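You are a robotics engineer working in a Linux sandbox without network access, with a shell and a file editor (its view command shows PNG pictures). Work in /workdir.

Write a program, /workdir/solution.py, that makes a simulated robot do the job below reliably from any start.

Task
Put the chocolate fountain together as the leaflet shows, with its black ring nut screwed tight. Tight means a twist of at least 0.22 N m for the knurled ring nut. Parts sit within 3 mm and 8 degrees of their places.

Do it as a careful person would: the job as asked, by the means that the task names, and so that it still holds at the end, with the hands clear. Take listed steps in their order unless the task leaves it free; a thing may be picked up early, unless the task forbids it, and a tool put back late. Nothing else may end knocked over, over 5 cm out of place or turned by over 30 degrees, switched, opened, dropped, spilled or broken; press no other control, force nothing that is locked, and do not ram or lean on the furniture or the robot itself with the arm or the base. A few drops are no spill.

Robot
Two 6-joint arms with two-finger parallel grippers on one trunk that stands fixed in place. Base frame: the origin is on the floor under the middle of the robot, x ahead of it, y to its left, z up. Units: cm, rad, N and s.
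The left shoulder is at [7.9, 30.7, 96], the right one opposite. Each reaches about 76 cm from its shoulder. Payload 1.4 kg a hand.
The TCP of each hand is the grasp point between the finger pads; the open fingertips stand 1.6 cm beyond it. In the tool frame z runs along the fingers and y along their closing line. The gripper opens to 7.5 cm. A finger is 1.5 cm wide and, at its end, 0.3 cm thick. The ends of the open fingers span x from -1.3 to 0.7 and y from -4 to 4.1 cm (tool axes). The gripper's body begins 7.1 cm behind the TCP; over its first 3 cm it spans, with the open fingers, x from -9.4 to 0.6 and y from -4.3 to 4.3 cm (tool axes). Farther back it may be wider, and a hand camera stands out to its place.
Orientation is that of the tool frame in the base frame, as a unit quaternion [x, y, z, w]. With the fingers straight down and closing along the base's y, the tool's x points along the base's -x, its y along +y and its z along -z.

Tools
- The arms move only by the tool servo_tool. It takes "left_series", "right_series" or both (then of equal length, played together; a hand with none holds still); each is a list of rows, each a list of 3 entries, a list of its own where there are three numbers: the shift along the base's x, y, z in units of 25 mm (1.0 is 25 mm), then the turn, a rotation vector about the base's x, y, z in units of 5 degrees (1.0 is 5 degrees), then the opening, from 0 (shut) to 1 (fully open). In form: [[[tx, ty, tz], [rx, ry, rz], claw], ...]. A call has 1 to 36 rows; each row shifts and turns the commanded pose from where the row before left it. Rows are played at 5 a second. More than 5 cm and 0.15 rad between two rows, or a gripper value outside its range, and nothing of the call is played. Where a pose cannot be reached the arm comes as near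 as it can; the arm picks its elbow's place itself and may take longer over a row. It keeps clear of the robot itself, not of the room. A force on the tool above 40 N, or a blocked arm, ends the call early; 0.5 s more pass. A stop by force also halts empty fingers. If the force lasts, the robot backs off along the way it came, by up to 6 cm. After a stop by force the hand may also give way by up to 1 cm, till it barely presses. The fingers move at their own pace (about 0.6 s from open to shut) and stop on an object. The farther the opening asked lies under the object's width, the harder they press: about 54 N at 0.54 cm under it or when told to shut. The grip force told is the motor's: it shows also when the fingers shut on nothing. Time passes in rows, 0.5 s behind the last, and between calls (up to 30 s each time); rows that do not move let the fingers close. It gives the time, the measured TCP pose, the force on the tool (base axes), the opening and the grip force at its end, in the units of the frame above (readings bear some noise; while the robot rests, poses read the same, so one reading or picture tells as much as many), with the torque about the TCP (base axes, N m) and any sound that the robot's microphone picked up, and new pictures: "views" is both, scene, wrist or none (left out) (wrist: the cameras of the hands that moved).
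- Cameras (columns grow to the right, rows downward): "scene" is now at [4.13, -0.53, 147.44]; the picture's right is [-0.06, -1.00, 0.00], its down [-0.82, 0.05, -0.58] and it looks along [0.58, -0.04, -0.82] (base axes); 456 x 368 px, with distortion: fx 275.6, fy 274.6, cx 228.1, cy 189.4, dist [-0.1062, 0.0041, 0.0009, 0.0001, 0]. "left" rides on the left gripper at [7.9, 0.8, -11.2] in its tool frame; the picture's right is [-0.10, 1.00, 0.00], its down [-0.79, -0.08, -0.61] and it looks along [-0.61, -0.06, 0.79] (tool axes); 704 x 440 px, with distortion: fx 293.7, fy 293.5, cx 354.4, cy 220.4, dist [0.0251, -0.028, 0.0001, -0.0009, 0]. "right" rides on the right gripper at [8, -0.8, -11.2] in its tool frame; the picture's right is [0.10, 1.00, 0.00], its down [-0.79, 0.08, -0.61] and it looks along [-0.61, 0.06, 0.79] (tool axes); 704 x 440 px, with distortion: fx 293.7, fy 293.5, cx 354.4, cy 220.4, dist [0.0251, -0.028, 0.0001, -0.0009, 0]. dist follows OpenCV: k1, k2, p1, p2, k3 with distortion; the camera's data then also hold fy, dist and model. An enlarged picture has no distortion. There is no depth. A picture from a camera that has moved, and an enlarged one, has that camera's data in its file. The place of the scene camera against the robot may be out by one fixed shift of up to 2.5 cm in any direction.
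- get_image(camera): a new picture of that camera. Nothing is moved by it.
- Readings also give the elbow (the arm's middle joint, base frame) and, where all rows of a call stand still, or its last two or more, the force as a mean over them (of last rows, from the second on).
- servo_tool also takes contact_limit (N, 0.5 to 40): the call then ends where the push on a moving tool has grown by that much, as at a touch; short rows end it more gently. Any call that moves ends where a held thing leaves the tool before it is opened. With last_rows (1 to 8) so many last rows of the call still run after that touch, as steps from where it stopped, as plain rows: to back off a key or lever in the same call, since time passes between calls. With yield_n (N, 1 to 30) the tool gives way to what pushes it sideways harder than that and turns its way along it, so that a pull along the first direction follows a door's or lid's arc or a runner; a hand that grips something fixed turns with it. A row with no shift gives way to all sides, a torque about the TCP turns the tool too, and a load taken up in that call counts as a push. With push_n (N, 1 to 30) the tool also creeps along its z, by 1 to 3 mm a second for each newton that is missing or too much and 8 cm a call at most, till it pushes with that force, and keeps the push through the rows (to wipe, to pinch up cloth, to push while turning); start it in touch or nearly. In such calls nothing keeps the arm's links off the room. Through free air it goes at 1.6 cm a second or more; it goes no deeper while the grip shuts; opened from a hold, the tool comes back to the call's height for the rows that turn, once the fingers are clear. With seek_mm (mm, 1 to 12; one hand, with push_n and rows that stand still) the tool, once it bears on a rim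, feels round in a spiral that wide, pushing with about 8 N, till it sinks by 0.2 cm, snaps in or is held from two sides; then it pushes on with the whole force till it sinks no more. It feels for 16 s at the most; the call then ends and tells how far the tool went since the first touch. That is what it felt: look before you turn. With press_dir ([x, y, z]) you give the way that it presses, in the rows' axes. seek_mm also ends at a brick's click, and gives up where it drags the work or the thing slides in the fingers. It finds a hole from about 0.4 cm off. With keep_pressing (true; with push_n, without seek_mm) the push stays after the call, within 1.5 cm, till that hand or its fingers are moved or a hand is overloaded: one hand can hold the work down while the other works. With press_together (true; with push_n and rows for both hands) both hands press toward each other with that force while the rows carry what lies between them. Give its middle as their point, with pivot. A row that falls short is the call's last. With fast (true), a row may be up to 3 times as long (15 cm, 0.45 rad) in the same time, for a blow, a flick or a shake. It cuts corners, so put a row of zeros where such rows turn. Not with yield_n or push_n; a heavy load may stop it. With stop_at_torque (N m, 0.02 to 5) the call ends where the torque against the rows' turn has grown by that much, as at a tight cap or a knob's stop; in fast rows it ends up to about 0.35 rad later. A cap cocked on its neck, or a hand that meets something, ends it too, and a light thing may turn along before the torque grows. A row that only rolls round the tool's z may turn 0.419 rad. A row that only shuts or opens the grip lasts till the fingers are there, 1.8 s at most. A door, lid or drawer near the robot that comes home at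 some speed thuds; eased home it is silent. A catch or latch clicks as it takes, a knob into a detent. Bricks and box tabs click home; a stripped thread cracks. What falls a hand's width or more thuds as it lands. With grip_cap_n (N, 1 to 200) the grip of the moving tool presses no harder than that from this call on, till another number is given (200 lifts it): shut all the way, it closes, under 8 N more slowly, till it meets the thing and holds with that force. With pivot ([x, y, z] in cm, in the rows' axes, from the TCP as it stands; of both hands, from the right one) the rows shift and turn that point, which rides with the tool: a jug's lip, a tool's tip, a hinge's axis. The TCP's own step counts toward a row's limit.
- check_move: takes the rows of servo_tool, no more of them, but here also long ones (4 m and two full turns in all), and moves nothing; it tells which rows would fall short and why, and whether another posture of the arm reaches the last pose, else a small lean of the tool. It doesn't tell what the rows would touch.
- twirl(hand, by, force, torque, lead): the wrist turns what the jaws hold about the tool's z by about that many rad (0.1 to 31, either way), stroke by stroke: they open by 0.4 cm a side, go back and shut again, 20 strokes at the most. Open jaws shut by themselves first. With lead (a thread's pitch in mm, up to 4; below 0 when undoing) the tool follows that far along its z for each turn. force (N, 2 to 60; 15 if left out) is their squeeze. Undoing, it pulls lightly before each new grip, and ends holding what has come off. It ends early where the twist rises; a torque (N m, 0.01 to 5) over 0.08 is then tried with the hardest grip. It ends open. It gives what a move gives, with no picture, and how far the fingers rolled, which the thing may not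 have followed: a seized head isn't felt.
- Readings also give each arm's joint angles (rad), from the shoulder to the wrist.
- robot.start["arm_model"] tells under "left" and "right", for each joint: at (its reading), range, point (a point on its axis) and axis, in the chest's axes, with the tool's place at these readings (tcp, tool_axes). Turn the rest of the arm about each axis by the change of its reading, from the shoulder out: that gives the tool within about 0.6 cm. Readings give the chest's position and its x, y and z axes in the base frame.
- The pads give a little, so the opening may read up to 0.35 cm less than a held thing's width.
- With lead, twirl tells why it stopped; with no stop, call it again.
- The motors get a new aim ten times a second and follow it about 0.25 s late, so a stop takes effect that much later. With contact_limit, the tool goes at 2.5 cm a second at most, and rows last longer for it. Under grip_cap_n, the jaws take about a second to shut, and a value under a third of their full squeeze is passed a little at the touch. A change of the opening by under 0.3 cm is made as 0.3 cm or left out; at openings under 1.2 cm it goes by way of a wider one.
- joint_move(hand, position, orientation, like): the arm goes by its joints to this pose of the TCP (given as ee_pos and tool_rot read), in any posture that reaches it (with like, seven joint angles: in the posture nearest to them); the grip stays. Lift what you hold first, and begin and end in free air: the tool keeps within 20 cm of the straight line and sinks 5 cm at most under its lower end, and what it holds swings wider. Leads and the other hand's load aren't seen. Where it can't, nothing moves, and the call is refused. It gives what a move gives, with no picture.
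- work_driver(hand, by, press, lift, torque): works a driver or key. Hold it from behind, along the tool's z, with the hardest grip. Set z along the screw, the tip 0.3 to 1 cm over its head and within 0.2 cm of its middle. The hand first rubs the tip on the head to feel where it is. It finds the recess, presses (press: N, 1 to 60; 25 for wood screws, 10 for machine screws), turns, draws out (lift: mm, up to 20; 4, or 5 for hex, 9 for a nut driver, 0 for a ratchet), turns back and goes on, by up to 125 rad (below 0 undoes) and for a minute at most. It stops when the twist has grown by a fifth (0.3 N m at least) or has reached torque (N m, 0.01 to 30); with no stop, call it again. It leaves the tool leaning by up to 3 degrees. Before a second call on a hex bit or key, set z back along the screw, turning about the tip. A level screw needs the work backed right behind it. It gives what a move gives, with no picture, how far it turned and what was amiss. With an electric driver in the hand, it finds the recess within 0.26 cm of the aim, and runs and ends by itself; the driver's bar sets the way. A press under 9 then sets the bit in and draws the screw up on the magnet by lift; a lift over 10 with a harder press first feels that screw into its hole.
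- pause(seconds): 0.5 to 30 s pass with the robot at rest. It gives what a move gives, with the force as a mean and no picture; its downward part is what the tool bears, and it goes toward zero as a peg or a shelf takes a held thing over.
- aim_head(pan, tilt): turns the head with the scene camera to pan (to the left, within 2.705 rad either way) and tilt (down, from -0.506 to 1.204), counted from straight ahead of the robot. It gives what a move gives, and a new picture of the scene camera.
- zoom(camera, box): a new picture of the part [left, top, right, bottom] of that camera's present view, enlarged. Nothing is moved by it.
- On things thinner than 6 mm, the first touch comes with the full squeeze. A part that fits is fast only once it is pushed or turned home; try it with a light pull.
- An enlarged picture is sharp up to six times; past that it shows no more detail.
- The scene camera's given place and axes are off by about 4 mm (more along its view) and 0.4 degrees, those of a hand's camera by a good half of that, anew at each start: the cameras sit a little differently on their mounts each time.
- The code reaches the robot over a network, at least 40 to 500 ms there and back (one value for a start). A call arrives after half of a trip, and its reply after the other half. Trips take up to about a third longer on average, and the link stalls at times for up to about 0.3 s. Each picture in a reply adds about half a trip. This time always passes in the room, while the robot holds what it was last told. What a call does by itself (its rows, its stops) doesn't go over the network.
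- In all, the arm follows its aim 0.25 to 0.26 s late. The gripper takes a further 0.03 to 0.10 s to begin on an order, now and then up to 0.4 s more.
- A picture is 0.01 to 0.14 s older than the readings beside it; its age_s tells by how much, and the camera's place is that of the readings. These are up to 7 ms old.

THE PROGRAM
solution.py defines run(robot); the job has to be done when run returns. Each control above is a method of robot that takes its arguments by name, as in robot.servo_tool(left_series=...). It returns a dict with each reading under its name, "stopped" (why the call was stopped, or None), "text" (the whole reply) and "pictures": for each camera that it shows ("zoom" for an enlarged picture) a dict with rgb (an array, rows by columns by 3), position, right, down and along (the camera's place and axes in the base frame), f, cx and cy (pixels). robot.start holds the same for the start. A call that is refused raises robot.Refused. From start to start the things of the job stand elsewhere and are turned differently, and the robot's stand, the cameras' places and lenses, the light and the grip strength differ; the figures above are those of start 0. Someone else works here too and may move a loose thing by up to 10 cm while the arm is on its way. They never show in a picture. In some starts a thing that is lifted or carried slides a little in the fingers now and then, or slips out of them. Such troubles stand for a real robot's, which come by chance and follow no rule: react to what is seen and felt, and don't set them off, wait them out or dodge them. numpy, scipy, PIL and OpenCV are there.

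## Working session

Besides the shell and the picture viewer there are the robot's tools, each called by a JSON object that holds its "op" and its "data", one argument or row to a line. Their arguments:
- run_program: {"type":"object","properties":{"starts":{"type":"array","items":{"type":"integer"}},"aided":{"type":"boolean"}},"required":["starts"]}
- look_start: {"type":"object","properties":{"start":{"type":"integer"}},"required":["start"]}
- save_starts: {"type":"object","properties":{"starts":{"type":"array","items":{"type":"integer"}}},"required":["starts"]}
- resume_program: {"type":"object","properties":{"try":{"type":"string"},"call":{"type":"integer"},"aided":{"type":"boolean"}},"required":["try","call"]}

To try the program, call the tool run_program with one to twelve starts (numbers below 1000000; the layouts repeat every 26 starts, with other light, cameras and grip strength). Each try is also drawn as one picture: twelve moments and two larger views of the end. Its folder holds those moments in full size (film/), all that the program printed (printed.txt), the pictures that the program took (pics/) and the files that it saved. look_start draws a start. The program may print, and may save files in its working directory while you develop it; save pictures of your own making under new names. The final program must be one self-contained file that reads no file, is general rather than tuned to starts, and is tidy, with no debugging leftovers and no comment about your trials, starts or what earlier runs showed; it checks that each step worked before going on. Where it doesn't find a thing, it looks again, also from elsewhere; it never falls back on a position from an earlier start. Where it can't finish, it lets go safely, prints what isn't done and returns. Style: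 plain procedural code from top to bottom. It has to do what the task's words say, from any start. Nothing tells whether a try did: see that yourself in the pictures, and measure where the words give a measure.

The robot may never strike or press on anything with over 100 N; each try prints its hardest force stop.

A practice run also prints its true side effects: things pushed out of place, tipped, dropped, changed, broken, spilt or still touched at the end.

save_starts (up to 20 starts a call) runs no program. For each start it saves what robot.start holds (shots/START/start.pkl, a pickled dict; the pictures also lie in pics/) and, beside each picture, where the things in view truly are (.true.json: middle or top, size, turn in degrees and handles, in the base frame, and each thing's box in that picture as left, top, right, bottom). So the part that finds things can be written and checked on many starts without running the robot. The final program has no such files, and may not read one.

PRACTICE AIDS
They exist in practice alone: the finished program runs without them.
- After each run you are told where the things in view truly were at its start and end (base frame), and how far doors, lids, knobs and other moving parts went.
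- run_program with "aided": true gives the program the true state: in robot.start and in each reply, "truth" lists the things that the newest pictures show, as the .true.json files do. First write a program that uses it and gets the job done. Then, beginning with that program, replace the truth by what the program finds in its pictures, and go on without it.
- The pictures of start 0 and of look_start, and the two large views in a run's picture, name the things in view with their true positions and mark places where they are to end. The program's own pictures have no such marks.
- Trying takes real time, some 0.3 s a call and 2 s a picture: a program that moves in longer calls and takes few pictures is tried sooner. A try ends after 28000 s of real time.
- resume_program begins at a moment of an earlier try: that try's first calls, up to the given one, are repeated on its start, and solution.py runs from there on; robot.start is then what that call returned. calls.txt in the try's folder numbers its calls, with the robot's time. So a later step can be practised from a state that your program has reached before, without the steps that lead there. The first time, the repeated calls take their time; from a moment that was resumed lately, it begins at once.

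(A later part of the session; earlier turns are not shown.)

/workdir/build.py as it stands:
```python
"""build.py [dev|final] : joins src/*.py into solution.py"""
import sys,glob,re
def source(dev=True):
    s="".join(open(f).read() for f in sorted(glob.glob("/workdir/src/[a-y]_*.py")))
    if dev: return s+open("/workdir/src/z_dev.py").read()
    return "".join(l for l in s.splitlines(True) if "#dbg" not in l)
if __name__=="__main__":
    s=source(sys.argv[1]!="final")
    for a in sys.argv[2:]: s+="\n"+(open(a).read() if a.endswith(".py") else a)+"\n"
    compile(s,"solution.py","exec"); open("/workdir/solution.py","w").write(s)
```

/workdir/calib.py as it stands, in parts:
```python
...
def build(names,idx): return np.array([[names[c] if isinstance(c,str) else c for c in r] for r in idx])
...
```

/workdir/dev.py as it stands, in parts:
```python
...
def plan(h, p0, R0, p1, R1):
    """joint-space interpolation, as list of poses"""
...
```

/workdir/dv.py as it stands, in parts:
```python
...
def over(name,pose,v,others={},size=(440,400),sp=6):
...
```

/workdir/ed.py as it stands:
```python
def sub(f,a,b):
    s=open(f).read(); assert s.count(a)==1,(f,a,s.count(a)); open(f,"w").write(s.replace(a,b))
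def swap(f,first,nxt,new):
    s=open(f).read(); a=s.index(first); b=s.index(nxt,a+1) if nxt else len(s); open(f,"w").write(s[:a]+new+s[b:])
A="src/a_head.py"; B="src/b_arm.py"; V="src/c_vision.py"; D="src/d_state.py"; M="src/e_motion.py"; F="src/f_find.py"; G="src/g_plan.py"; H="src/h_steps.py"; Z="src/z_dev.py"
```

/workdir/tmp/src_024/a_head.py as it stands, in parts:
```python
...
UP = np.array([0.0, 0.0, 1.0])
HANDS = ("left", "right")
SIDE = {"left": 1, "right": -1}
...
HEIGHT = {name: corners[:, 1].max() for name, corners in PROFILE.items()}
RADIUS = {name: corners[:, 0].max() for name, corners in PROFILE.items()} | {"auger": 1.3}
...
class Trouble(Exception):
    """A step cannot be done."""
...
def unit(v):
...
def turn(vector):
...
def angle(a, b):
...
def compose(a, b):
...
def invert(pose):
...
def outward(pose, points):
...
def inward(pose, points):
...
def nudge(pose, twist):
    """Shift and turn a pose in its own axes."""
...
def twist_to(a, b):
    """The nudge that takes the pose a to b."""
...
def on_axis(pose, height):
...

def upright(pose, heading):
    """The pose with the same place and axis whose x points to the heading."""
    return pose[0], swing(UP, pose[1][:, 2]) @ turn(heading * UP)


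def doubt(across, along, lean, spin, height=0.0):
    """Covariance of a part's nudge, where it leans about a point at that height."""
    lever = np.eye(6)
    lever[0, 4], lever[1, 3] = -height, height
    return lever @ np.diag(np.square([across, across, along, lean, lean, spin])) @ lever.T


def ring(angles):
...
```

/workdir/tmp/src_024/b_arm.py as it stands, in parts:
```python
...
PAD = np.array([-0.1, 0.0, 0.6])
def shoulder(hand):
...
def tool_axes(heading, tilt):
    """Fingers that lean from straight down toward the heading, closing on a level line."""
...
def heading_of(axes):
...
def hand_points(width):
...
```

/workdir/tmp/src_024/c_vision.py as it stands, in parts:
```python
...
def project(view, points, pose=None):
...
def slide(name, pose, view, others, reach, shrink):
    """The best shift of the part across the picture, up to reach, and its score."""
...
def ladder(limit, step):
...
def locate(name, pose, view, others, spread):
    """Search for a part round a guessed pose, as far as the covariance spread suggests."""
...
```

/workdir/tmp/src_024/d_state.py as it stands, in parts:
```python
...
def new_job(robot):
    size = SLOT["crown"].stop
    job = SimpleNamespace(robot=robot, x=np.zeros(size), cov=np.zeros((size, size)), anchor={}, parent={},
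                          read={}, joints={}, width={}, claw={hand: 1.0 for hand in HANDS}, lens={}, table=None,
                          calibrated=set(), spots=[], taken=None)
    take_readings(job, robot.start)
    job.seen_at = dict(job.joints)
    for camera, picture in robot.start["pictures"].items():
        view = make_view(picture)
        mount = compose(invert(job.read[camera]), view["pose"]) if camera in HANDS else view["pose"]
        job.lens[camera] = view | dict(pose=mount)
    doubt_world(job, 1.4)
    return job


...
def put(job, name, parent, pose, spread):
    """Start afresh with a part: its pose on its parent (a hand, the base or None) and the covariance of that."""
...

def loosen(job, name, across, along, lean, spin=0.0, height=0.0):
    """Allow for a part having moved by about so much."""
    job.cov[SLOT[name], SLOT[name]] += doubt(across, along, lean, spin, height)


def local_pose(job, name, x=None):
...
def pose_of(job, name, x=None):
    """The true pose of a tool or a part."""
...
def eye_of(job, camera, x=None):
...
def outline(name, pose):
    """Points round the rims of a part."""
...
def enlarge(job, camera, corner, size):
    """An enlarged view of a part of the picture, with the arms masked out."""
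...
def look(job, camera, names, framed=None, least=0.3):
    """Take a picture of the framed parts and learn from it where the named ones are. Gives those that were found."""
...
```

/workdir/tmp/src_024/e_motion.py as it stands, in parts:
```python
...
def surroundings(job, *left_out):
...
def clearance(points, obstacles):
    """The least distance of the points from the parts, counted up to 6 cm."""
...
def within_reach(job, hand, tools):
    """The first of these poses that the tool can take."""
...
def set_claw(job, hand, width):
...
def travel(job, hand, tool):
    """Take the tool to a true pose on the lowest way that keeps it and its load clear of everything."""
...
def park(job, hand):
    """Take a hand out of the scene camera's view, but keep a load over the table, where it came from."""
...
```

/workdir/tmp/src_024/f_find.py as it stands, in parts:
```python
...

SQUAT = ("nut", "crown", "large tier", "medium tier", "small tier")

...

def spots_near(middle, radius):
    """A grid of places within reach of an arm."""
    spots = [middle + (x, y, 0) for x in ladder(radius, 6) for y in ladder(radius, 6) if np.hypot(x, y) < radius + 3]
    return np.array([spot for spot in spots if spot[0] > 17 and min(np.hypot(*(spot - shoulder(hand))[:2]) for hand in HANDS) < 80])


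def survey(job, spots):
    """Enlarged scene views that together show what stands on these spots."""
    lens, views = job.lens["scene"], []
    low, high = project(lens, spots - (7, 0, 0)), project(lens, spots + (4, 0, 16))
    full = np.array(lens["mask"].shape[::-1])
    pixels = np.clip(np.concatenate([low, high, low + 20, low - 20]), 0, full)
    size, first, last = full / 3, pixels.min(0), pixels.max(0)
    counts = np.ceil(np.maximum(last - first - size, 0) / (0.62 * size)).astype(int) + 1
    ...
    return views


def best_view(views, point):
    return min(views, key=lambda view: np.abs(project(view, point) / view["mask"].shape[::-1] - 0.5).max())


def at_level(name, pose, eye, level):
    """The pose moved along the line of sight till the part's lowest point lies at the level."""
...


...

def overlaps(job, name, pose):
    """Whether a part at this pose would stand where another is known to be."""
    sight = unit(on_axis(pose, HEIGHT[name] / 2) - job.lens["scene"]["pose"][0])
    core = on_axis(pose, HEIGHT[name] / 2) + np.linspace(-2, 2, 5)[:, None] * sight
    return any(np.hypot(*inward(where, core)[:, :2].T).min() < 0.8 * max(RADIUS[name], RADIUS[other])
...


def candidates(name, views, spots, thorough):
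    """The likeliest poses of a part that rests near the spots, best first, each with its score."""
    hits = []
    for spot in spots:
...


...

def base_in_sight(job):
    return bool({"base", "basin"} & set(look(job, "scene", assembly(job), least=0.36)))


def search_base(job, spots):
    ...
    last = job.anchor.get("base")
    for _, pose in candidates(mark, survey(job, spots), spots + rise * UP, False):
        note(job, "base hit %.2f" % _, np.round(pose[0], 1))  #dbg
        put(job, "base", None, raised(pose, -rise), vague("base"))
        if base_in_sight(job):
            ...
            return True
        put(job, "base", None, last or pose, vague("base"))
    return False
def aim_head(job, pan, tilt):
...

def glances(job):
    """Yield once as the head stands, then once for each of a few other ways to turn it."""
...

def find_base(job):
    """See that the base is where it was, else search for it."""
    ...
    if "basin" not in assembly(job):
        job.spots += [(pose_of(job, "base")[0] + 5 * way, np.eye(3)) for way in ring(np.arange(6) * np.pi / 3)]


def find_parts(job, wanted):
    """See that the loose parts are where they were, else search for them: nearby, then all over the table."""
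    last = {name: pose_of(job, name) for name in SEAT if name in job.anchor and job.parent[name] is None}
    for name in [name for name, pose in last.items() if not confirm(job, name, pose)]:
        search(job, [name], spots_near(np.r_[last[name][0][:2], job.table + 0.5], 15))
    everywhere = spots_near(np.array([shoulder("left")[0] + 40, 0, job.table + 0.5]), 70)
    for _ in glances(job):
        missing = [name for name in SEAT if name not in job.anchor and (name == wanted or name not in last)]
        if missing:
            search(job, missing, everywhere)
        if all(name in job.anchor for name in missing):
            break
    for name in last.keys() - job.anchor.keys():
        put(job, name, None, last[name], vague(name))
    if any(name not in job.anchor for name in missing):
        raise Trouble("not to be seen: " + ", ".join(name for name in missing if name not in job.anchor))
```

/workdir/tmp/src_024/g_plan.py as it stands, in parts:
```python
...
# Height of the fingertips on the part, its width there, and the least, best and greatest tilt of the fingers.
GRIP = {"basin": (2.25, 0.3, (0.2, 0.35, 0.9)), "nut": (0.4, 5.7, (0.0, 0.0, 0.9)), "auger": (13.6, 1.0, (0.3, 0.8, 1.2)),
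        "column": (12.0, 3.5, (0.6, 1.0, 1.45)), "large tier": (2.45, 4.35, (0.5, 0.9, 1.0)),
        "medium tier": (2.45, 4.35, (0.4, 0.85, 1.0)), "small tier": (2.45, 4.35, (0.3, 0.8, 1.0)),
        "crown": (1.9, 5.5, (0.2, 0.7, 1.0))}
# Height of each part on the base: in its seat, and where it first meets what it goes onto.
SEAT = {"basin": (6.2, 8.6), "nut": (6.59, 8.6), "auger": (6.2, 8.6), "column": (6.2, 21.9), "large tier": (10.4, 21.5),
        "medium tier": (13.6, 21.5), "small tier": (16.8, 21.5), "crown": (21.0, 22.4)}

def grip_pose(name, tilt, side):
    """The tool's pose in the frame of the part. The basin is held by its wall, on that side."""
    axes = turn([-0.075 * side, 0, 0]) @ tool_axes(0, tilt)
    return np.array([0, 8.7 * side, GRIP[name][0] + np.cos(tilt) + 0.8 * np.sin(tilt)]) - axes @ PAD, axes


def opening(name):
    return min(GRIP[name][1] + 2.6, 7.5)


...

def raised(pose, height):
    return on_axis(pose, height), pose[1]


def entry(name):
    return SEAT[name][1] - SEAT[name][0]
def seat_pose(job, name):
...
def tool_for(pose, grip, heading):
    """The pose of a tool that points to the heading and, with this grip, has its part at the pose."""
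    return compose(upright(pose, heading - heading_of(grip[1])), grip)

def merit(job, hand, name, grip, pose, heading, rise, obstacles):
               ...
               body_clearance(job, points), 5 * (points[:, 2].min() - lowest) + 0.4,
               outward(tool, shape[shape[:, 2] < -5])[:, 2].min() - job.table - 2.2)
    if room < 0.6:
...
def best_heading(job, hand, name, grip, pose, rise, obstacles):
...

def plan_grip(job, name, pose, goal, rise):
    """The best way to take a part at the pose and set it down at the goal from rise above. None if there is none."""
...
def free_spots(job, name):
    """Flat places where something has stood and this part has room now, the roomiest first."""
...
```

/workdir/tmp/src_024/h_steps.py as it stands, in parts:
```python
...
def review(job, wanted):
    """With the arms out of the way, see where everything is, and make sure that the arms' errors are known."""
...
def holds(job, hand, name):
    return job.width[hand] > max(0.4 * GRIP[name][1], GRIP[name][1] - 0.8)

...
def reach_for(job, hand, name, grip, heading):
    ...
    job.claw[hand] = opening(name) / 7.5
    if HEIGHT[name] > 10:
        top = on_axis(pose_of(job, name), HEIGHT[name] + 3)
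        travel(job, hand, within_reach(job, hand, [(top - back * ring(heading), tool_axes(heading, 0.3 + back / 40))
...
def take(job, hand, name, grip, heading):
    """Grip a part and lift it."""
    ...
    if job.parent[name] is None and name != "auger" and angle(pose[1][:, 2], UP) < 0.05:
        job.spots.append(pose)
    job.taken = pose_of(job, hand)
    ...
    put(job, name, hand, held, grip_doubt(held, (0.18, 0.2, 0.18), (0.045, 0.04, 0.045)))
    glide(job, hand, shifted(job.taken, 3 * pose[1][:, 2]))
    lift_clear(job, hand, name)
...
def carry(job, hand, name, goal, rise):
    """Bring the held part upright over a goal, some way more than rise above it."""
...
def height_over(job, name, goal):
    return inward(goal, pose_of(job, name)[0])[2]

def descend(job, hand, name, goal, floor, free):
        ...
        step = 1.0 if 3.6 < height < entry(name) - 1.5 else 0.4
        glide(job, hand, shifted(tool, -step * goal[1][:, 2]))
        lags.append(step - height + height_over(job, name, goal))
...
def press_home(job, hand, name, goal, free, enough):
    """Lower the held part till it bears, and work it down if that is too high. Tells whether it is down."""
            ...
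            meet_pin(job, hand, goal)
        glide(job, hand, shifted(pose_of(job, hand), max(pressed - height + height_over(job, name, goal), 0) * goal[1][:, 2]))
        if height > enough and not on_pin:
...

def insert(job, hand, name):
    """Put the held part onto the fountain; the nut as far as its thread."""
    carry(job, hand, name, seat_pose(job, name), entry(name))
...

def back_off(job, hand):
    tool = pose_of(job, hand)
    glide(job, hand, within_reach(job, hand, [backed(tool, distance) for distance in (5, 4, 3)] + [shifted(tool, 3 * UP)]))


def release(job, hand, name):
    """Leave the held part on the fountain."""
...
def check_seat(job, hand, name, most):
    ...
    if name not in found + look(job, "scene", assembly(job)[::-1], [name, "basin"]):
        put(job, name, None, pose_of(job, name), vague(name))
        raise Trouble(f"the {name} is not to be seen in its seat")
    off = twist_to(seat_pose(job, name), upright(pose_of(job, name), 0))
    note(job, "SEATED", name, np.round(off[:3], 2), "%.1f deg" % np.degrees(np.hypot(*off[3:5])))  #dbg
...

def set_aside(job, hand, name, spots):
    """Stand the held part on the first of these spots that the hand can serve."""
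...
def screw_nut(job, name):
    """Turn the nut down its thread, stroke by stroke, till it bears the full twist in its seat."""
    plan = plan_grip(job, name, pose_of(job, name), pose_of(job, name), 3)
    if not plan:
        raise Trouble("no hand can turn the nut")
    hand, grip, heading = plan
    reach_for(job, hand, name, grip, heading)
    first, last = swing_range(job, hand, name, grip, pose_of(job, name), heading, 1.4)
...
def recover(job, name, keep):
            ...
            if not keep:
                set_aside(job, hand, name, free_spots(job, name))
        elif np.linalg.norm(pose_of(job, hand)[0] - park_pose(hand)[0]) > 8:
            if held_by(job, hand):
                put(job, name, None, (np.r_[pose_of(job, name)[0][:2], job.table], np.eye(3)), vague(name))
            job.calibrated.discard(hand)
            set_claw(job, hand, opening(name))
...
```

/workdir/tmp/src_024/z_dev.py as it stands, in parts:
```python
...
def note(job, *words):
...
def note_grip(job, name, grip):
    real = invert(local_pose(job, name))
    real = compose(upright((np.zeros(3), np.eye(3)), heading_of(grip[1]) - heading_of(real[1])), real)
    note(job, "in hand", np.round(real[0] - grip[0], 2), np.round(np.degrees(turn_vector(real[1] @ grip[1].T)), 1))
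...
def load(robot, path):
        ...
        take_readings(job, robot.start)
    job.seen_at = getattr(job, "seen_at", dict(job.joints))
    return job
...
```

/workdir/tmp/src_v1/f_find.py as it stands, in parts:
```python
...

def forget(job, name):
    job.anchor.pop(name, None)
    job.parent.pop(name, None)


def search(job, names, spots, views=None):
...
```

```bash
cd /workdir && cat > /tmp/edit2.py <<'EOF'
exec(open("ed.py").read())
swap(A,"def upright(pose, heading):","def doubt(",'''def facing(pose, heading):
    """The pose with the same place and axis whose y points, as nearly as it can, to the left of the heading."""
    z = pose[1][:, 2]
    x = unit(np.cross(ring(heading + np.pi / 2), z))
    return pose[0], np.column_stack([x, np.cross(z, x), z])


def stands(pose):
    return pose[1][2, 2] > 0.85


def way_up(pose):
    """The way in which a part is lifted: along its axis if it stands."""
    return pose[1][:, 2] if stands(pose) else UP


def raised(pose, height):
    return shifted(pose, height * way_up(pose))


''')
sub(D,"calibrated=set(), spots=[], taken=None)","calibrated=set(), spots=[], taken=None, fumbled=None)")
sub(D,'''def loosen(job''','''def forget(job, name):
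    del job.anchor[name], job.parent[name]


def loosen(job''')

# ---- searching
swap(F,'SQUAT = (','def spots_near','''# The tilt of each part's axis when it lies on its side.
LYING = {"nut": 1.57, "auger": 1.57, "column": 1.61, "large tier": 2.38, "medium tier": 2.21, "small tier": 2.0, "crown": 1.33}


def leans(tilt, count):
    return [turn(tilt * way) for way in ring(np.arange(count) * 2 * np.pi / count)]


def stances(name, effort):
    """Ways a part may rest, the more the greater the effort: upright, propped on the edge of a board, fallen over."""
    tall = HEIGHT[name] > 8
    propped = [] if tall else leans(0.18, 6) + leans(0.36, 12) if effort else leans(0.27, 6) * (name != "basin")
    fallen = leans(np.pi, 1) + leans(LYING.get(name, 2.9), 48 if tall else 18) if effort > 1 else []
    return [np.eye(3)] + propped + fallen


''')
swap(F,'def survey(','def best_view','''def survey(job, camera, spots):
    """Enlarged views that together show what stands on these spots."""
    lens, eye, views = job.lens[camera], eye_of(job, camera), []
    low, high = project(lens, spots - (7, 0, 0), eye), project(lens, spots + (4, 0, 16), eye)
    full = np.array(lens["mask"].shape[::-1])
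    pixels = np.clip(np.concatenate([low, high, low + 20, low - 20]), 0, full)
    size, first, last = full / (3 if camera == "scene" else 1.6), pixels.min(0), pixels.max(0)
    counts = np.ceil(np.maximum(last - first - size, 0) / (0.62 * size)).astype(int) + 1
    for x in np.linspace(first[0], last[0] - size[0], counts[0]):
        for y in np.linspace(first[1], last[1] - size[1], counts[1]):
            views.append(enlarge(job, camera, np.clip((x, y), 0, full - size), size))
    return views


''')
swap(F,'def at_level(','def overlaps','''def resting(name, rotation, spot):
    """The pose of a part that has this rotation, its middle over the spot and its lowest point level with it."""
    place = -HEIGHT[name] / 2 * rotation[:, 2]
    return spot + place - outline(name, (place, rotation))[:, 2].min() * UP, rotation


def at_level(name, pose, eye, level):
    """The pose moved along the line of sight till the part's lowest point lies at the level."""
    sight = on_axis(pose, HEIGHT[name] / 2) - eye
    return shifted(pose, sight * (level - outline(name, pose)[:, 2].min()) / sight[2])


def vague(name, pose):
    lean = 0.015 if HEIGHT[name] > 8 and stands(pose) else 0.07
    return doubt(0.5, 0.6, lean, 1.2 if name in ("auger", "nut") else 0.003, HEIGHT[name] / 2)


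def leave_loose(job, name, pose):
    put(job, name, None, pose, vague(name, pose))


''')
sub(F,'def overlaps(job, name, pose):','def overlaps(job, name, pose, eye):')
sub(F,'- job.lens["scene"]["pose"][0])\n    core','- eye)\n    core')
swap(F,'def candidates(','def base_in_sight','''def candidates(name, views, spots, effort):
    """The likeliest poses of a part that rests near the spots, best first, each with its score."""
    hits, guesses = [], [resting(name, rotation, 0 * UP) for rotation in stances(name, effort)]
    for spot in spots:
        for guess in (shifted(guess, spot) for guess in guesses):
            view = best_view(views, on_axis(guess, HEIGHT[name] / 2))
            score, pose = slide(name, guess, view, {}, 3.6, 2 if RADIUS[name] < 4.5 and effort < 2 else 3)
            hits.append((score, at_level(name, pose, view["pose"][0], spot[2])))
    picked = []
    for _, pose in sorted(hits, key=lambda hit: -hit[0])[:2000]:
        if len(picked) < (5, 20, 30)[effort] and all(np.linalg.norm(pose[0] - other[0]) > 2.5 or
                                                     pose[1][:, 2] @ other[1][:, 2] < 0.7 for other in picked):
            picked.append(pose)
    matches = [locate(name, pose, best_view(views, on_axis(pose, HEIGHT[name] / 2)), {}, vague(name, pose)) for pose in picked]
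    return sorted(((match["score"], match["pose"]) for match in matches if match["score"] > 0.25), key=lambda hit: -hit[0])


def confirm(job, camera, name, pose):
    """See from near whether a loose part is at about this pose. If not, it is forgotten."""
    leave_loose(job, name, pose)
    if not look(job, camera, [name], least=0.36):
        forget(job, name)


def search(job, camera, spots):
    """Look for the missing parts near the spots, the surest first. One that was fumbled may lie any way up."""
    views = survey(job, camera, spots)
    for effort in range(3):
        hits = [(score, name, pose) for name in SEAT if name not in job.anchor and (name == job.fumbled) == (effort == 2)
                for score, pose in candidates(name, views, spots, effort)]
        note(job, "hits", *["%s %.2f (%.0f,%.0f t%.0f)" % (n[:5], s, *p[0][:2], np.degrees(angle(p[1][:, 2], UP))) for s, n, p in hits if s > 0.3][:12])  #dbg
        for _, name, pose in sorted(hits, key=lambda hit: -hit[0]):
            if name not in job.anchor and not overlaps(job, name, pose, views[0]["pose"][0]):
                confirm(job, camera, name, pose)


''')
sub(F,'candidates(mark, survey(job, spots), spots + rise * UP, False)','candidates(mark, survey(job, "scene", spots), spots + rise * UP, 0)')
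sub(F,'put(job, "base", None, raised(pose, -rise), vague("base"))','leave_loose(job, "base", raised(pose, -rise))')
sub(F,'put(job, "base", None, last or pose, vague("base"))','leave_loose(job, "base", last or pose)')
swap(F,'def glances(','def find_base','''def glances(job, hands=()):
    """Yield the scene camera as the head stands and turned a few other ways, then the hands' cameras over the table."""
    yield "scene"
    pan, tilt = job.robot.start["head pan, tilt"]
    for left, down in ((0.3, 0), (-0.3, 0), (0, -0.25), (0, 0)):
        aim_head(job, pan + left, tilt + down)
        yield "scene"
    for hand in hands:
        for bearing in np.array([0.4, -0.3]) * SIDE[hand]:
            place = np.r_[(shoulder(hand) + 36 * ring(bearing))[:2], job.table + 30]
            tools = [(place, tool_axes(bearing - 0.3 * SIDE[hand], lean)) for lean in (0.2, 0.4, 0.6)]
            travel(job, hand, within_reach(job, hand, tools))
            yield hand
        park(job, hand)


''')
sub(F,'[(pose_of(job, "base")[0] + 5 * way, np.eye(3)) for way in ring(np.arange(6) * np.pi / 3)]','list(pose_of(job, "base")[0] + 5 * ring(np.arange(6) * np.pi / 3))')
swap(F,'def find_parts(',None,'''def find_parts(job, wanted):
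    """See that the loose parts are where they were, else search the table for them."""
    last = {name: pose_of(job, name) for name in SEAT if name in job.anchor and job.parent[name] is None}
    for name, pose in last.items():
        if name == job.fumbled:
            forget(job, name)
        else:
            confirm(job, "scene", name, pose)
    for camera in glances(job, sorted(job.calibrated)):
        if SEAT.keys() - job.anchor.keys():
            search(job, camera, spots_near(np.array([shoulder("left")[0] + 40, 0, job.table + 0.5]), 70))
        if all(name in job.anchor or name != wanted and name in last for name in SEAT):
            break
    job.fumbled = None
    for hand in HANDS:
        park(job, hand)
    for name in last.keys() - job.anchor.keys() - {wanted}:
        leave_loose(job, name, last[name])
    if wanted not in job.anchor:
        raise Trouble(f"the {wanted} is not to be seen")
''')

# ---- planning
sub(G,'"nut": (0.4, 5.7, (0.0, 0.0, 0.9)), "auger": (13.6, 1.0, (0.3, 0.8, 1.2))','"nut": (0.4, 5.7, (-0.4, 0.0, 0.9)), "auger": (13.6, 1.0, (0.3, 0.8, 1.5))')
sub(G,'(0.6, 1.0, 1.45))','(0.6, 1.0, 1.5))')
swap(G,'def grip_pose(','def opening','''def grip_pose(name, tilt, side):
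    """The tool's pose in the frame of the part. The basin is held by its wall, on that side."""
    axes = turn([-0.075 * side, 0, 0]) @ tool_axes(0, tilt)
    tips = max(abs(np.cos(tilt)) + 0.8 * max(np.sin(tilt), 0), 0.8)
    height = 1.4 - tips if name == "crown" and abs(tilt) > 2 else GRIP[name][0] + tips
    return np.array([0, 8.7 * side, height]) - axes @ PAD, axes


''')
sub(G,'''def raised(pose, height):
    return on_axis(pose, height), pose[1]


''','')
sub(G,'return compose(upright(pose, heading - heading_of(grip[1])), grip)','return compose(nudge(facing(pose, heading), np.r_[0, 0, 0, 0, 0, -heading_of(grip[1])]), grip)')
swap(G,'def plan_grip(',None,'''def grips_at(job, name, pose, rise, any_tilt=False):
    """Merit and heading of each grip (hand, tilt, side) that can work on a part at the pose and up to rise above it."""
    obstacles, found, (least, _, most) = surroundings(job, name), {}, GRIP[name][2]
    fingers, itself = hand_points(opening(name) - 0.8), {name: (0 * UP, np.eye(3))}
    for tilt in ladder(3.0, 0.125):
        for side in (1, -1) if name == "basin" else (0,):
            grip = grip_pose(name, tilt, side)
            if least <= tilt <= most or any_tilt and clearance(outward(grip, fingers), itself) > 0.3:
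                found |= {(hand, tilt, side): best_heading(job, hand, name, grip, pose, rise, obstacles) for hand in HANDS}
    return {grip: result for grip, result in found.items() if result[0] > 0}


def shared_grips(name, here, there):
    """The grips that serve at both places, each with its worth."""
    return [(min(here[grip][0], there[grip][0]) + 0.2 * (here[grip][0] + there[grip][0])
             - 0.6 * min(abs(grip[1] - GRIP[name][2][1]), 1.5), grip) for grip in here if grip in there]


def rests(job, name, spots, may_lie):
    """Poses in which the part has room on the spots, each with a cost, the cheapest first."""
    obstacles, found = surroundings(job, name), []
    ways = [(2 * (name == "auger"), np.eye(3))] + [(1, way) for way in leans(LYING[name], 8)] if may_lie else [(0, np.eye(3))]
    for cost, pose in ((cost, resting(name, way, spot)) for spot in spots for cost, way in ways):
        room = min(clearance(outline(name, raised(pose, lift)), obstacles) for lift in (0, 3, 6, 9))
        if room > 2:
            found.append((cost - room / 20, pose))
    return sorted(found, key=lambda rest: rest[0])


def plan_way(job, name):
    """Hand, grip and heading to take a part with, and where to set it down for another grip if one will not do."""
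    pose = pose_of(job, name)
    here, stops = grips_at(job, name, pose, 3, True), None
    goals = [(9, None, grips_at(job, name, seat_pose(job, name), entry(name) + 2))]
    for _ in range(3):
        plans = [(min(worth, onward), grip, stop) for onward, stop, there in goals for worth, grip in shared_grips(name, here, there)]
        if plans:
            _, (hand, tilt, side), stop = max(plans, key=lambda plan: plan[0])
            return hand, grip_pose(name, tilt, side), here[hand, tilt, side][1], stop
        if stops is None and here:
            under = np.r_[on_axis(pose, HEIGHT[name] / 2)[:2], outline(name, pose)[:, 2].min()]
            spots, may_lie = job.spots + [under] * (not stands(pose)), name == "auger" or name in LYING and not stands(pose)
            stops = [(cost, stop, grips_at(job, name, stop, 3, True)) for cost, stop in rests(job, name, spots, may_lie)]
        onwards = [[min(worth, onward) for onward, _, there in goals for worth, _ in shared_grips(name, grips, there)]
                   for _, _, grips in stops or []]
        goals = [(max(onward) - cost, stop, grips) for onward, (cost, stop, grips) in zip(onwards, stops or []) if onward]
    raise Trouble(f"no hand can bring the {name} to its seat")
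''')

# ---- steps
sub(H,'GRIP[name][1] - 0.8)','GRIP[name][1] - 1.6)')
sub(H,'    if HEIGHT[name] > 10:\n','    if HEIGHT[name] > 10 and stands(pose_of(job, name)):\n')
sub(H,'job.spots.append(pose)','job.spots.append(pose[0])')
sub(H,'3 * pose[1][:, 2]))','3 * way_up(pose)))')
sub(H,'    return inward(goal, pose_of(job, name)[0])[2]','    return (pose_of(job, name)[0] - goal[0]) @ way_up(goal)')
sub(H,'-step * goal[1][:, 2]','-step * way_up(goal)')
sub(H,'goal), 0) * goal[1][:, 2]))','goal), 0) * way_up(goal)))')
sub(H,'put(job, name, None, pose_of(job, name), vague(name))','leave_loose(job, name, pose_of(job, name))')
sub(H,'upright(pose_of(job, name), 0))','facing(pose_of(job, name), 0))')
sub(H,'off = twist_to(seat_pose(job, name),','off = twist_to(facing(seat_pose(job, name), 0),')
swap(H,'def set_aside(','    insert(job, hand, name)\n    release','''def set_aside(job, hand, name, poses):
    """Set the held part down in the first of these poses that the hand can serve."""
    grip, obstacles = invert(local_pose(job, name)), surroundings(job)
    goal = next((pose for pose in poses if best_heading(job, hand, name, grip, pose, 2, obstacles)[0] > -0.07), None)
    if goal is None:
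        raise Trouble(f"no room to set the {name} down")
    note(job, "ASIDE", np.round(goal[0], 1), np.round(goal[1][:, 2], 2))  #dbg
    carry(job, hand, name, goal, 0)
    press_home(job, hand, name, goal, 1.0, np.inf)
    pose = pose_of(job, name)
    set_claw(job, hand, opening(name))
    leave_loose(job, name, pose)
    job.fumbled = None if stands(goal) else name
    back_off(job, hand)


def mount(job, name):
    """Take a part and put it on the fountain, by way of the table if one grip cannot do it."""
    for _ in range(4):
        if job.parent[name] in HANDS:
            break
        hand, grip, heading, stop = plan_way(job, name)
        take(job, hand, name, grip, heading)
        if stop:
            set_aside(job, hand, name, [stop])
            review(job, name)
    hand = job.parent[name]
    if hand not in HANDS:
        raise Trouble(f"the {name} does not stay as it is set down")
''')
sub(H,'''    plan = plan_grip(job, name, pose_of(job, name), pose_of(job, name), 3)
    if not plan:
        raise Trouble("no hand can turn the nut")
    hand, grip, heading = plan
''','''    grips = grips_at(job, name, pose_of(job, name), 3)
    if not grips:
        raise Trouble("no hand can turn the nut")
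    hand, tilt, side = max(shared_grips(name, grips, grips))[1]
    grip, heading = grip_pose(name, tilt, side), grips[hand, tilt, side][1]
''')
sub(H,'set_aside(job, hand, name, free_spots(job, name))','set_aside(job, hand, name, [pose for _, pose in rests(job, name, job.spots, name in LYING)])')
sub(H,'''                put(job, name, None, (np.r_[pose_of(job, name)[0][:2], job.table], np.eye(3)), vague(name))
''','''                leave_loose(job, name, (np.r_[pose_of(job, name)[0][:2], job.table], np.eye(3)))
''')
sub(H,'''                back_off(job, hand)


def persist''','''                back_off(job, hand)
    if job.parent.get(name) is None:
        job.fumbled = name


def persist''')
sub(Z,'upright(pose_of(job, name), 0))','facing(pose_of(job, name), 0))')
sub(Z,'t = twist_to(goal, facing','t = twist_to(facing(goal, 0), facing')
sub(Z,'compose(upright((np.zeros(3), np.eye(3)),','compose(facing((np.zeros(3), np.eye(3)),')
sub(Z,'''    job.seen_at = getattr''','''    job.fumbled = getattr(job, "fumbled", None)
    job.spots = [s[0] if isinstance(s, tuple) else s for s in job.spots]
    job.seen_at = getattr''')
EOF
python /tmp/edit2.py && cat > p4.py <<'EOF'
import build,pickle,time,sys
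exec(build.source())
def L(path): return load(SimpleNamespace(start={}),path)
def show(job,name,tag=""):
    t0=time.time()
    try:
        hand,grip,heading,stop=plan_way(job,name)
        s="%s t%.2f h%.1f"%(hand[0],np.arctan2(grip[1][0,2],-grip[1][2,2]),heading)+("" if stop is None else " via %s %s"%(np.round(stop[0]).astype(int),np.round(stop[1][:,2],1)))
    except Trouble: s="NONE"
    return "%s %s (%.0fs)"%(tag,s,time.time()-t0)
if __name__=="__main__":
    print(show(L("runs/024_start5/job_9.pkl"),"nut","nut5"))
    for k,name in ((10,"basin"),(9,"nut"),(7,"auger"),(6,"column"),(5,"large tier"),(3,"small tier"),(2,"crown")):
        if k<10: print(*[show(L("runs/024_start%d/job_%d.pkl"%(s,k)),name,name[:4]+str(s)) for s in (1,4,6,7,8)],sep=" | ")
EOF
python p4.py
```

```text
nut5 l t-0.50 h-0.1 via [46 47 76] [0. 0. 1.] (1s)
nut1 l t0.12 h0.1 (1s) | nut4 r t0.75 h2.8 (1s) | nut6 r t0.25 h1.0 (1s) | nut7 l t0.12 h0.3 (1s) | nut8 l t-0.25 h-0.9 (1s)
auge1 l t1.00 h-0.9 (1s) | auge4 r t0.75 h-0.1 (1s) | auge6 r t0.75 h-0.1 (1s) | auge7 l t1.12 h-0.7 (0s) | auge8 r t0.88 h0.0 (1s)
colu1 l t1.38 h-0.5 (0s) | colu4 r t1.00 h-0.1 (0s) | colu6 r t1.25 h0.0 (0s) | colu7 r t1.50 h0.1 (0s) | colu8 r t1.12 h0.0 (0s)
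larg1 NONE (1s) | larg4 NONE (1s) | larg6 r t1.00 h0.9 (0s) | larg7 NONE (1s) | larg8 r t1.00 h0.6 (0s)
smal1 l t0.75 h-1.1 (1s) | smal4 r t0.75 h-1.4 (1s) | smal6 r t0.75 h-0.4 (1s) | smal7 l t0.75 h-0.9 (1s) | smal8 r t0.88 h-1.1 (1s)
crow1 l t0.75 h1.2 (1s) | crow4 l t0.62 h1.6 (1s) | crow6 l t0.62 h0.9 (1s) | crow7 l t0.75 h0.9 (0s) | crow8 l t0.62 h1.7 (1s)
```

```bash
cd /workdir && cat > p5.py <<'EOF'
exec(open("p4.py").read().split("if __name__")[0])
for s in (1,4,6,7,8):
  for k,name in ((5,"large tier"),(4,"medium tier")):
    job=L("runs/024_start%d/job_%d.pkl"%(s,k)); ob=surroundings(job,name)
    pose,seat=pose_of(job,name),seat_pose(job,name)
    print(s,name[:3],"lean %.0f"%np.degrees(angle(pose[1][:,2],UP)),"z %.1f"%(pose[0][2]-job.table),end=" ")
    for t in np.arange(.7,1.11,.05):
        g=grip_pose(name,t,0)
        print("%.2f:%.1f/%.1f"%(t,max(best_heading(job,h,name,g,pose,3,ob)[0] for h in HANDS),max(best_heading(job,h,name,g,seat,entry(name)+2,ob)[0] for h in HANDS)),end=" ")
    print()
EOF
python p5.py
```

```text
1 lar lean 0 z 1.1 0.70:2.0/-0.1 0.75:2.0/-0.1 0.80:2.0/-0.1 0.85:2.0/-0.1 0.90:1.9/-0.0 0.95:1.5/1.4 1.00:-0.1/1.7 1.05:-0.1/1.8 1.10:-0.2/1.8 
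1 med lean 0 z 1.0 0.70:2.0/1.8 0.75:2.0/1.8 0.80:2.0/1.8 0.85:2.0/1.8 0.90:1.8/1.8 0.95:1.4/1.8 1.00:-0.1/1.8 1.05:-0.2/1.8 1.10:-0.2/1.8 
4 lar lean 0 z 1.0 0.70:2.0/-0.1 0.75:2.0/-0.1 0.80:2.0/-0.1 0.85:2.0/-0.1 0.90:1.8/-0.0 0.95:1.5/1.4 1.00:-0.1/1.7 1.05:-0.2/1.8 1.10:-0.2/1.8 
4 med lean 0 z 0.9 0.70:2.0/1.8 0.75:2.0/1.8 0.80:2.0/1.8 0.85:2.0/1.8 0.90:1.8/1.8 0.95:1.4/1.8 1.00:-0.1/1.8 1.05:-0.2/1.8 1.10:-0.2/1.8 
6 lar lean 5 z 0.7 0.70:1.8/-0.1 0.75:1.8/-0.1 0.80:1.7/-0.1 0.85:1.9/-0.1 0.90:2.0/-0.0 0.95:1.8/1.4 1.00:1.5/1.7 1.05:-0.1/1.8 1.10:-0.1/1.8 
6 med lean 0 z 1.0 0.70:2.0/1.8 0.75:2.0/1.8 0.80:2.0/1.8 0.85:2.0/1.8 0.90:1.8/1.8 0.95:1.4/1.8 1.00:-0.1/1.8 1.05:-0.2/1.8 1.10:-0.2/1.8 
7 lar lean 0 z 1.2 0.70:-1.2/-0.1 0.75:-1.0/-0.1 0.80:1.4/-0.1 0.85:1.6/-0.1 0.90:1.6/-0.0 0.95:1.4/1.4 1.00:-0.1/1.7 1.05:-0.2/1.8 1.10:-0.2/1.8 
7 med lean 5 z 0.8 0.70:2.0/1.8 0.75:2.0/1.8 0.80:2.0/1.8 0.85:1.9/1.8 0.90:1.6/1.8 0.95:1.3/1.8 1.00:0.8/1.8 1.05:-0.1/1.8 1.10:-0.2/1.8 
8 lar lean 6 z 0.8 0.70:2.0/-0.1 0.75:2.0/-0.1 0.80:2.0/-0.1 0.85:2.0/-0.1 0.90:2.0/-0.0 0.95:2.0/1.4 1.00:1.7/1.7 1.05:1.3/1.8 1.10:-0.1/1.8 
8 med lean 10 z 0.9 0.70:2.0/1.8 0.75:1.9/1.8 0.80:1.9/1.8 0.85:1.9/1.8 0.90:1.9/1.8 0.95:1.9/1.8 1.00:1.8/1.8 1.05:1.6/1.8 1.10:1.1/1.8 
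```

```bash
cd /workdir && cat > /tmp/edit3.py <<'EOF'
exec(open("ed.py").read())
sub(G,"ladder(3.0, 0.125)","ladder(3.0, 0.135)")
sub(G,"(-0.4, 0.0, 0.9)","(-0.45, 0.1, 0.85)")
sub(G,"(0.5, 0.9, 1.0))","(0.5, 0.9, 1.1))")
sub(G,"(0.4, 0.85, 1.0))","(0.4, 0.8, 1.1))")
sub(G,"(0.3, 0.8, 1.0))","(0.3, 0.8, 1.1))")
sub(G,"(0.2, 0.7, 1.0))","(0.2, 0.7, 1.1))")
sub(G,"outward(tool, shape[shape[:, 2] < -5])[:, 2].min() - job.table - 2.2)","0.56 * (outward(tool, shape[shape[:, 2] < -5])[:, 2].min() - job.table) - 0.35)")
EOF
python /tmp/edit3.py && python p4.py && cat > p6.py <<'EOF'
exec(open("p4.py").read().split("if __name__")[0])
K={"auger":7,"column":6,"crown":2,"small tier":3,"large tier":5}
for s,name,tilt in [(1,"auger",0),(6,"auger",0),(7,"column",0),(4,"column",0),(8,"crown",0),(8,"crown",1),(6,"small tier",0)]:
    job=L("runs/024_start%d/job_%d.pkl"%(s,K[name])); p=pose_of(job,name)[0]
    print(s,name,np.round(p))
    for R in (leans(np.pi,1) if tilt else leans(LYING[name],6)):
        leave_loose(job,name,resting(name,R,np.r_[p[0],p[1],job.table+1]))
        print("   ",show(job,name,str(np.round(R[:,2],1))))
EOF
python p6.py
```

```text
nut5 l t-0.41 h1.3 (1s)
nut1 l t0.14 h0.1 (1s) | nut4 r t0.68 h2.8 (1s) | nut6 r t0.27 h1.0 (1s) | nut7 l t0.14 h0.3 (1s) | nut8 l t-0.27 h-0.1 (1s)
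auge1 l t0.95 h-0.9 (1s) | auge4 r t0.81 h-0.1 (1s) | auge6 r t0.81 h-0.1 (1s) | auge7 l t1.08 h-0.7 (0s) | auge8 r t0.81 h0.0 (1s)
colu1 l t1.35 h-0.5 (0s) | colu4 r t1.08 h-0.1 (0s) | colu6 r t1.22 h0.0 (0s) | colu7 r t1.49 h0.3 (0s) | colu8 r t1.08 h0.0 (0s)
larg1 l t0.95 h-0.6 (0s) | larg4 r t0.95 h0.2 (0s) | larg6 r t0.95 h0.9 (0s) | larg7 l t0.95 h-0.5 (0s) | larg8 r t0.95 h0.4 (0s)
smal1 l t0.81 h-1.1 (1s) | smal4 r t0.81 h-1.4 (1s) | smal6 r t0.81 h-0.6 (1s) | smal7 l t0.81 h-0.9 (1s) | smal8 r t0.81 h-1.1 (0s)
crow1 l t0.68 h1.2 (0s) | crow4 l t0.54 h1.4 (1s) | crow6 l t0.68 h0.9 (1s) | crow7 l t0.68 h0.9 (0s) | crow8 l t0.68 h1.7 (1s)
1 auger [ 45. -21.  77.]
    [ 0. -1.  0.] r t1.22 h-1.4 (1s)
    [ 0.9 -0.5  0. ] r t1.62 h-0.4 via [ 45 -13  78] [ 0. -1.  0.] (7s)
    [0.9 0.5 0. ] r t1.76 h0.6 via [ 45 -29  78] [0. 1. 0.] (8s)
    [0. 1. 0.] r t1.49 h0.8 (1s)
    [-0.9  0.5  0. ] r t-1.62 h-0.5 via [ 45 -13  78] [ 0. -1.  0.] (8s)
    [-0.9 -0.5  0. ] r t-1.49 h1.9 via [ 45 -13  78] [ 0. -1.  0.] (8s)
6 auger [ 49. -35.  76.]
    [ 0. -1.  0.] r t1.49 h-0.7 (0s)
    [ 0.9 -0.5  0. ] r t1.76 h-0.4 via [ 49 -27  78] [ 0. -1.  0.] (7s)
    [0.9 0.5 0. ] r t1.76 h0.6 via [ 49 -27  78] [ 0. -1.  0.] (7s)
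    [0. 1. 0.] r t1.35 h1.5 (1s)
    [-0.9  0.5  0. ] NONE (1s)
    [-0.9 -0.5  0. ] r t-1.62 h0.6 via [ 49 -43  78] [0. 1. 0.] (7s)
7 column [ 65. -13.  77.]
    [ 0. -1. -0.] NONE (0s)
    [ 0.9 -0.5 -0. ] NONE (0s)
    [ 0.9  0.5 -0. ] NONE (0s)
    [ 0.  1. -0.] NONE (0s)
    [-0.9  0.5 -0. ] NONE (6s)
    [-0.9 -0.5 -0. ] NONE (6s)
4 column [ 62. -35.  74.]
    [ 0. -1. -0.] NONE (0s)
    [ 0.9 -0.5 -0. ] NONE (5s)
    [ 0.9  0.5 -0. ] NONE (5s)
    [ 0.  1. -0.] NONE (0s)
    [-0.9  0.5 -0. ] r t-1.08 h0.5 via [51 25 78] [-0.7 -0.7 -0. ] (5s)
    [-0.9 -0.5 -0. ] r t-1.08 h-0.4 via [51 25 78] [-0.7 -0.7 -0. ] (5s)
8 crown [34. 44. 76.]
    [ 0.  -1.   0.2] l t0.81 h-0.7 (1s)
    [ 0.8 -0.5  0.2] l t0.81 h0.3 (0s)
    [0.8 0.5 0.2] l t1.08 h0.5 (0s)
    [0.  1.  0.2] l t0.81 h1.0 (1s)
    [-0.8  0.5  0.2] l t-1.62 h0.0 via [34 46 79] [ 0.  -1.   0.2] (14s)
    [-0.8 -0.5  0.2] l t-1.62 h0.5 via [34 46 79] [ 0.  -1.   0.2] (14s)
8 crown [34. 44. 76.]
    [ 0. -0. -1.] NONE (14s)
6 small tier [ 42. -31.  76.]
    [ 0.  -0.9 -0.4] NONE (10s)
    [ 0.8 -0.5 -0.4] NONE (10s)
    [ 0.8  0.5 -0.4] NONE (10s)
    [ 0.   0.9 -0.4] NONE (11s)
    [-0.8  0.5 -0.4] NONE (10s)
    [-0.8 -0.5 -0.4] NONE (9s)
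```

```bash
cd /workdir && python build.py dev
```

```text
(no output)
```

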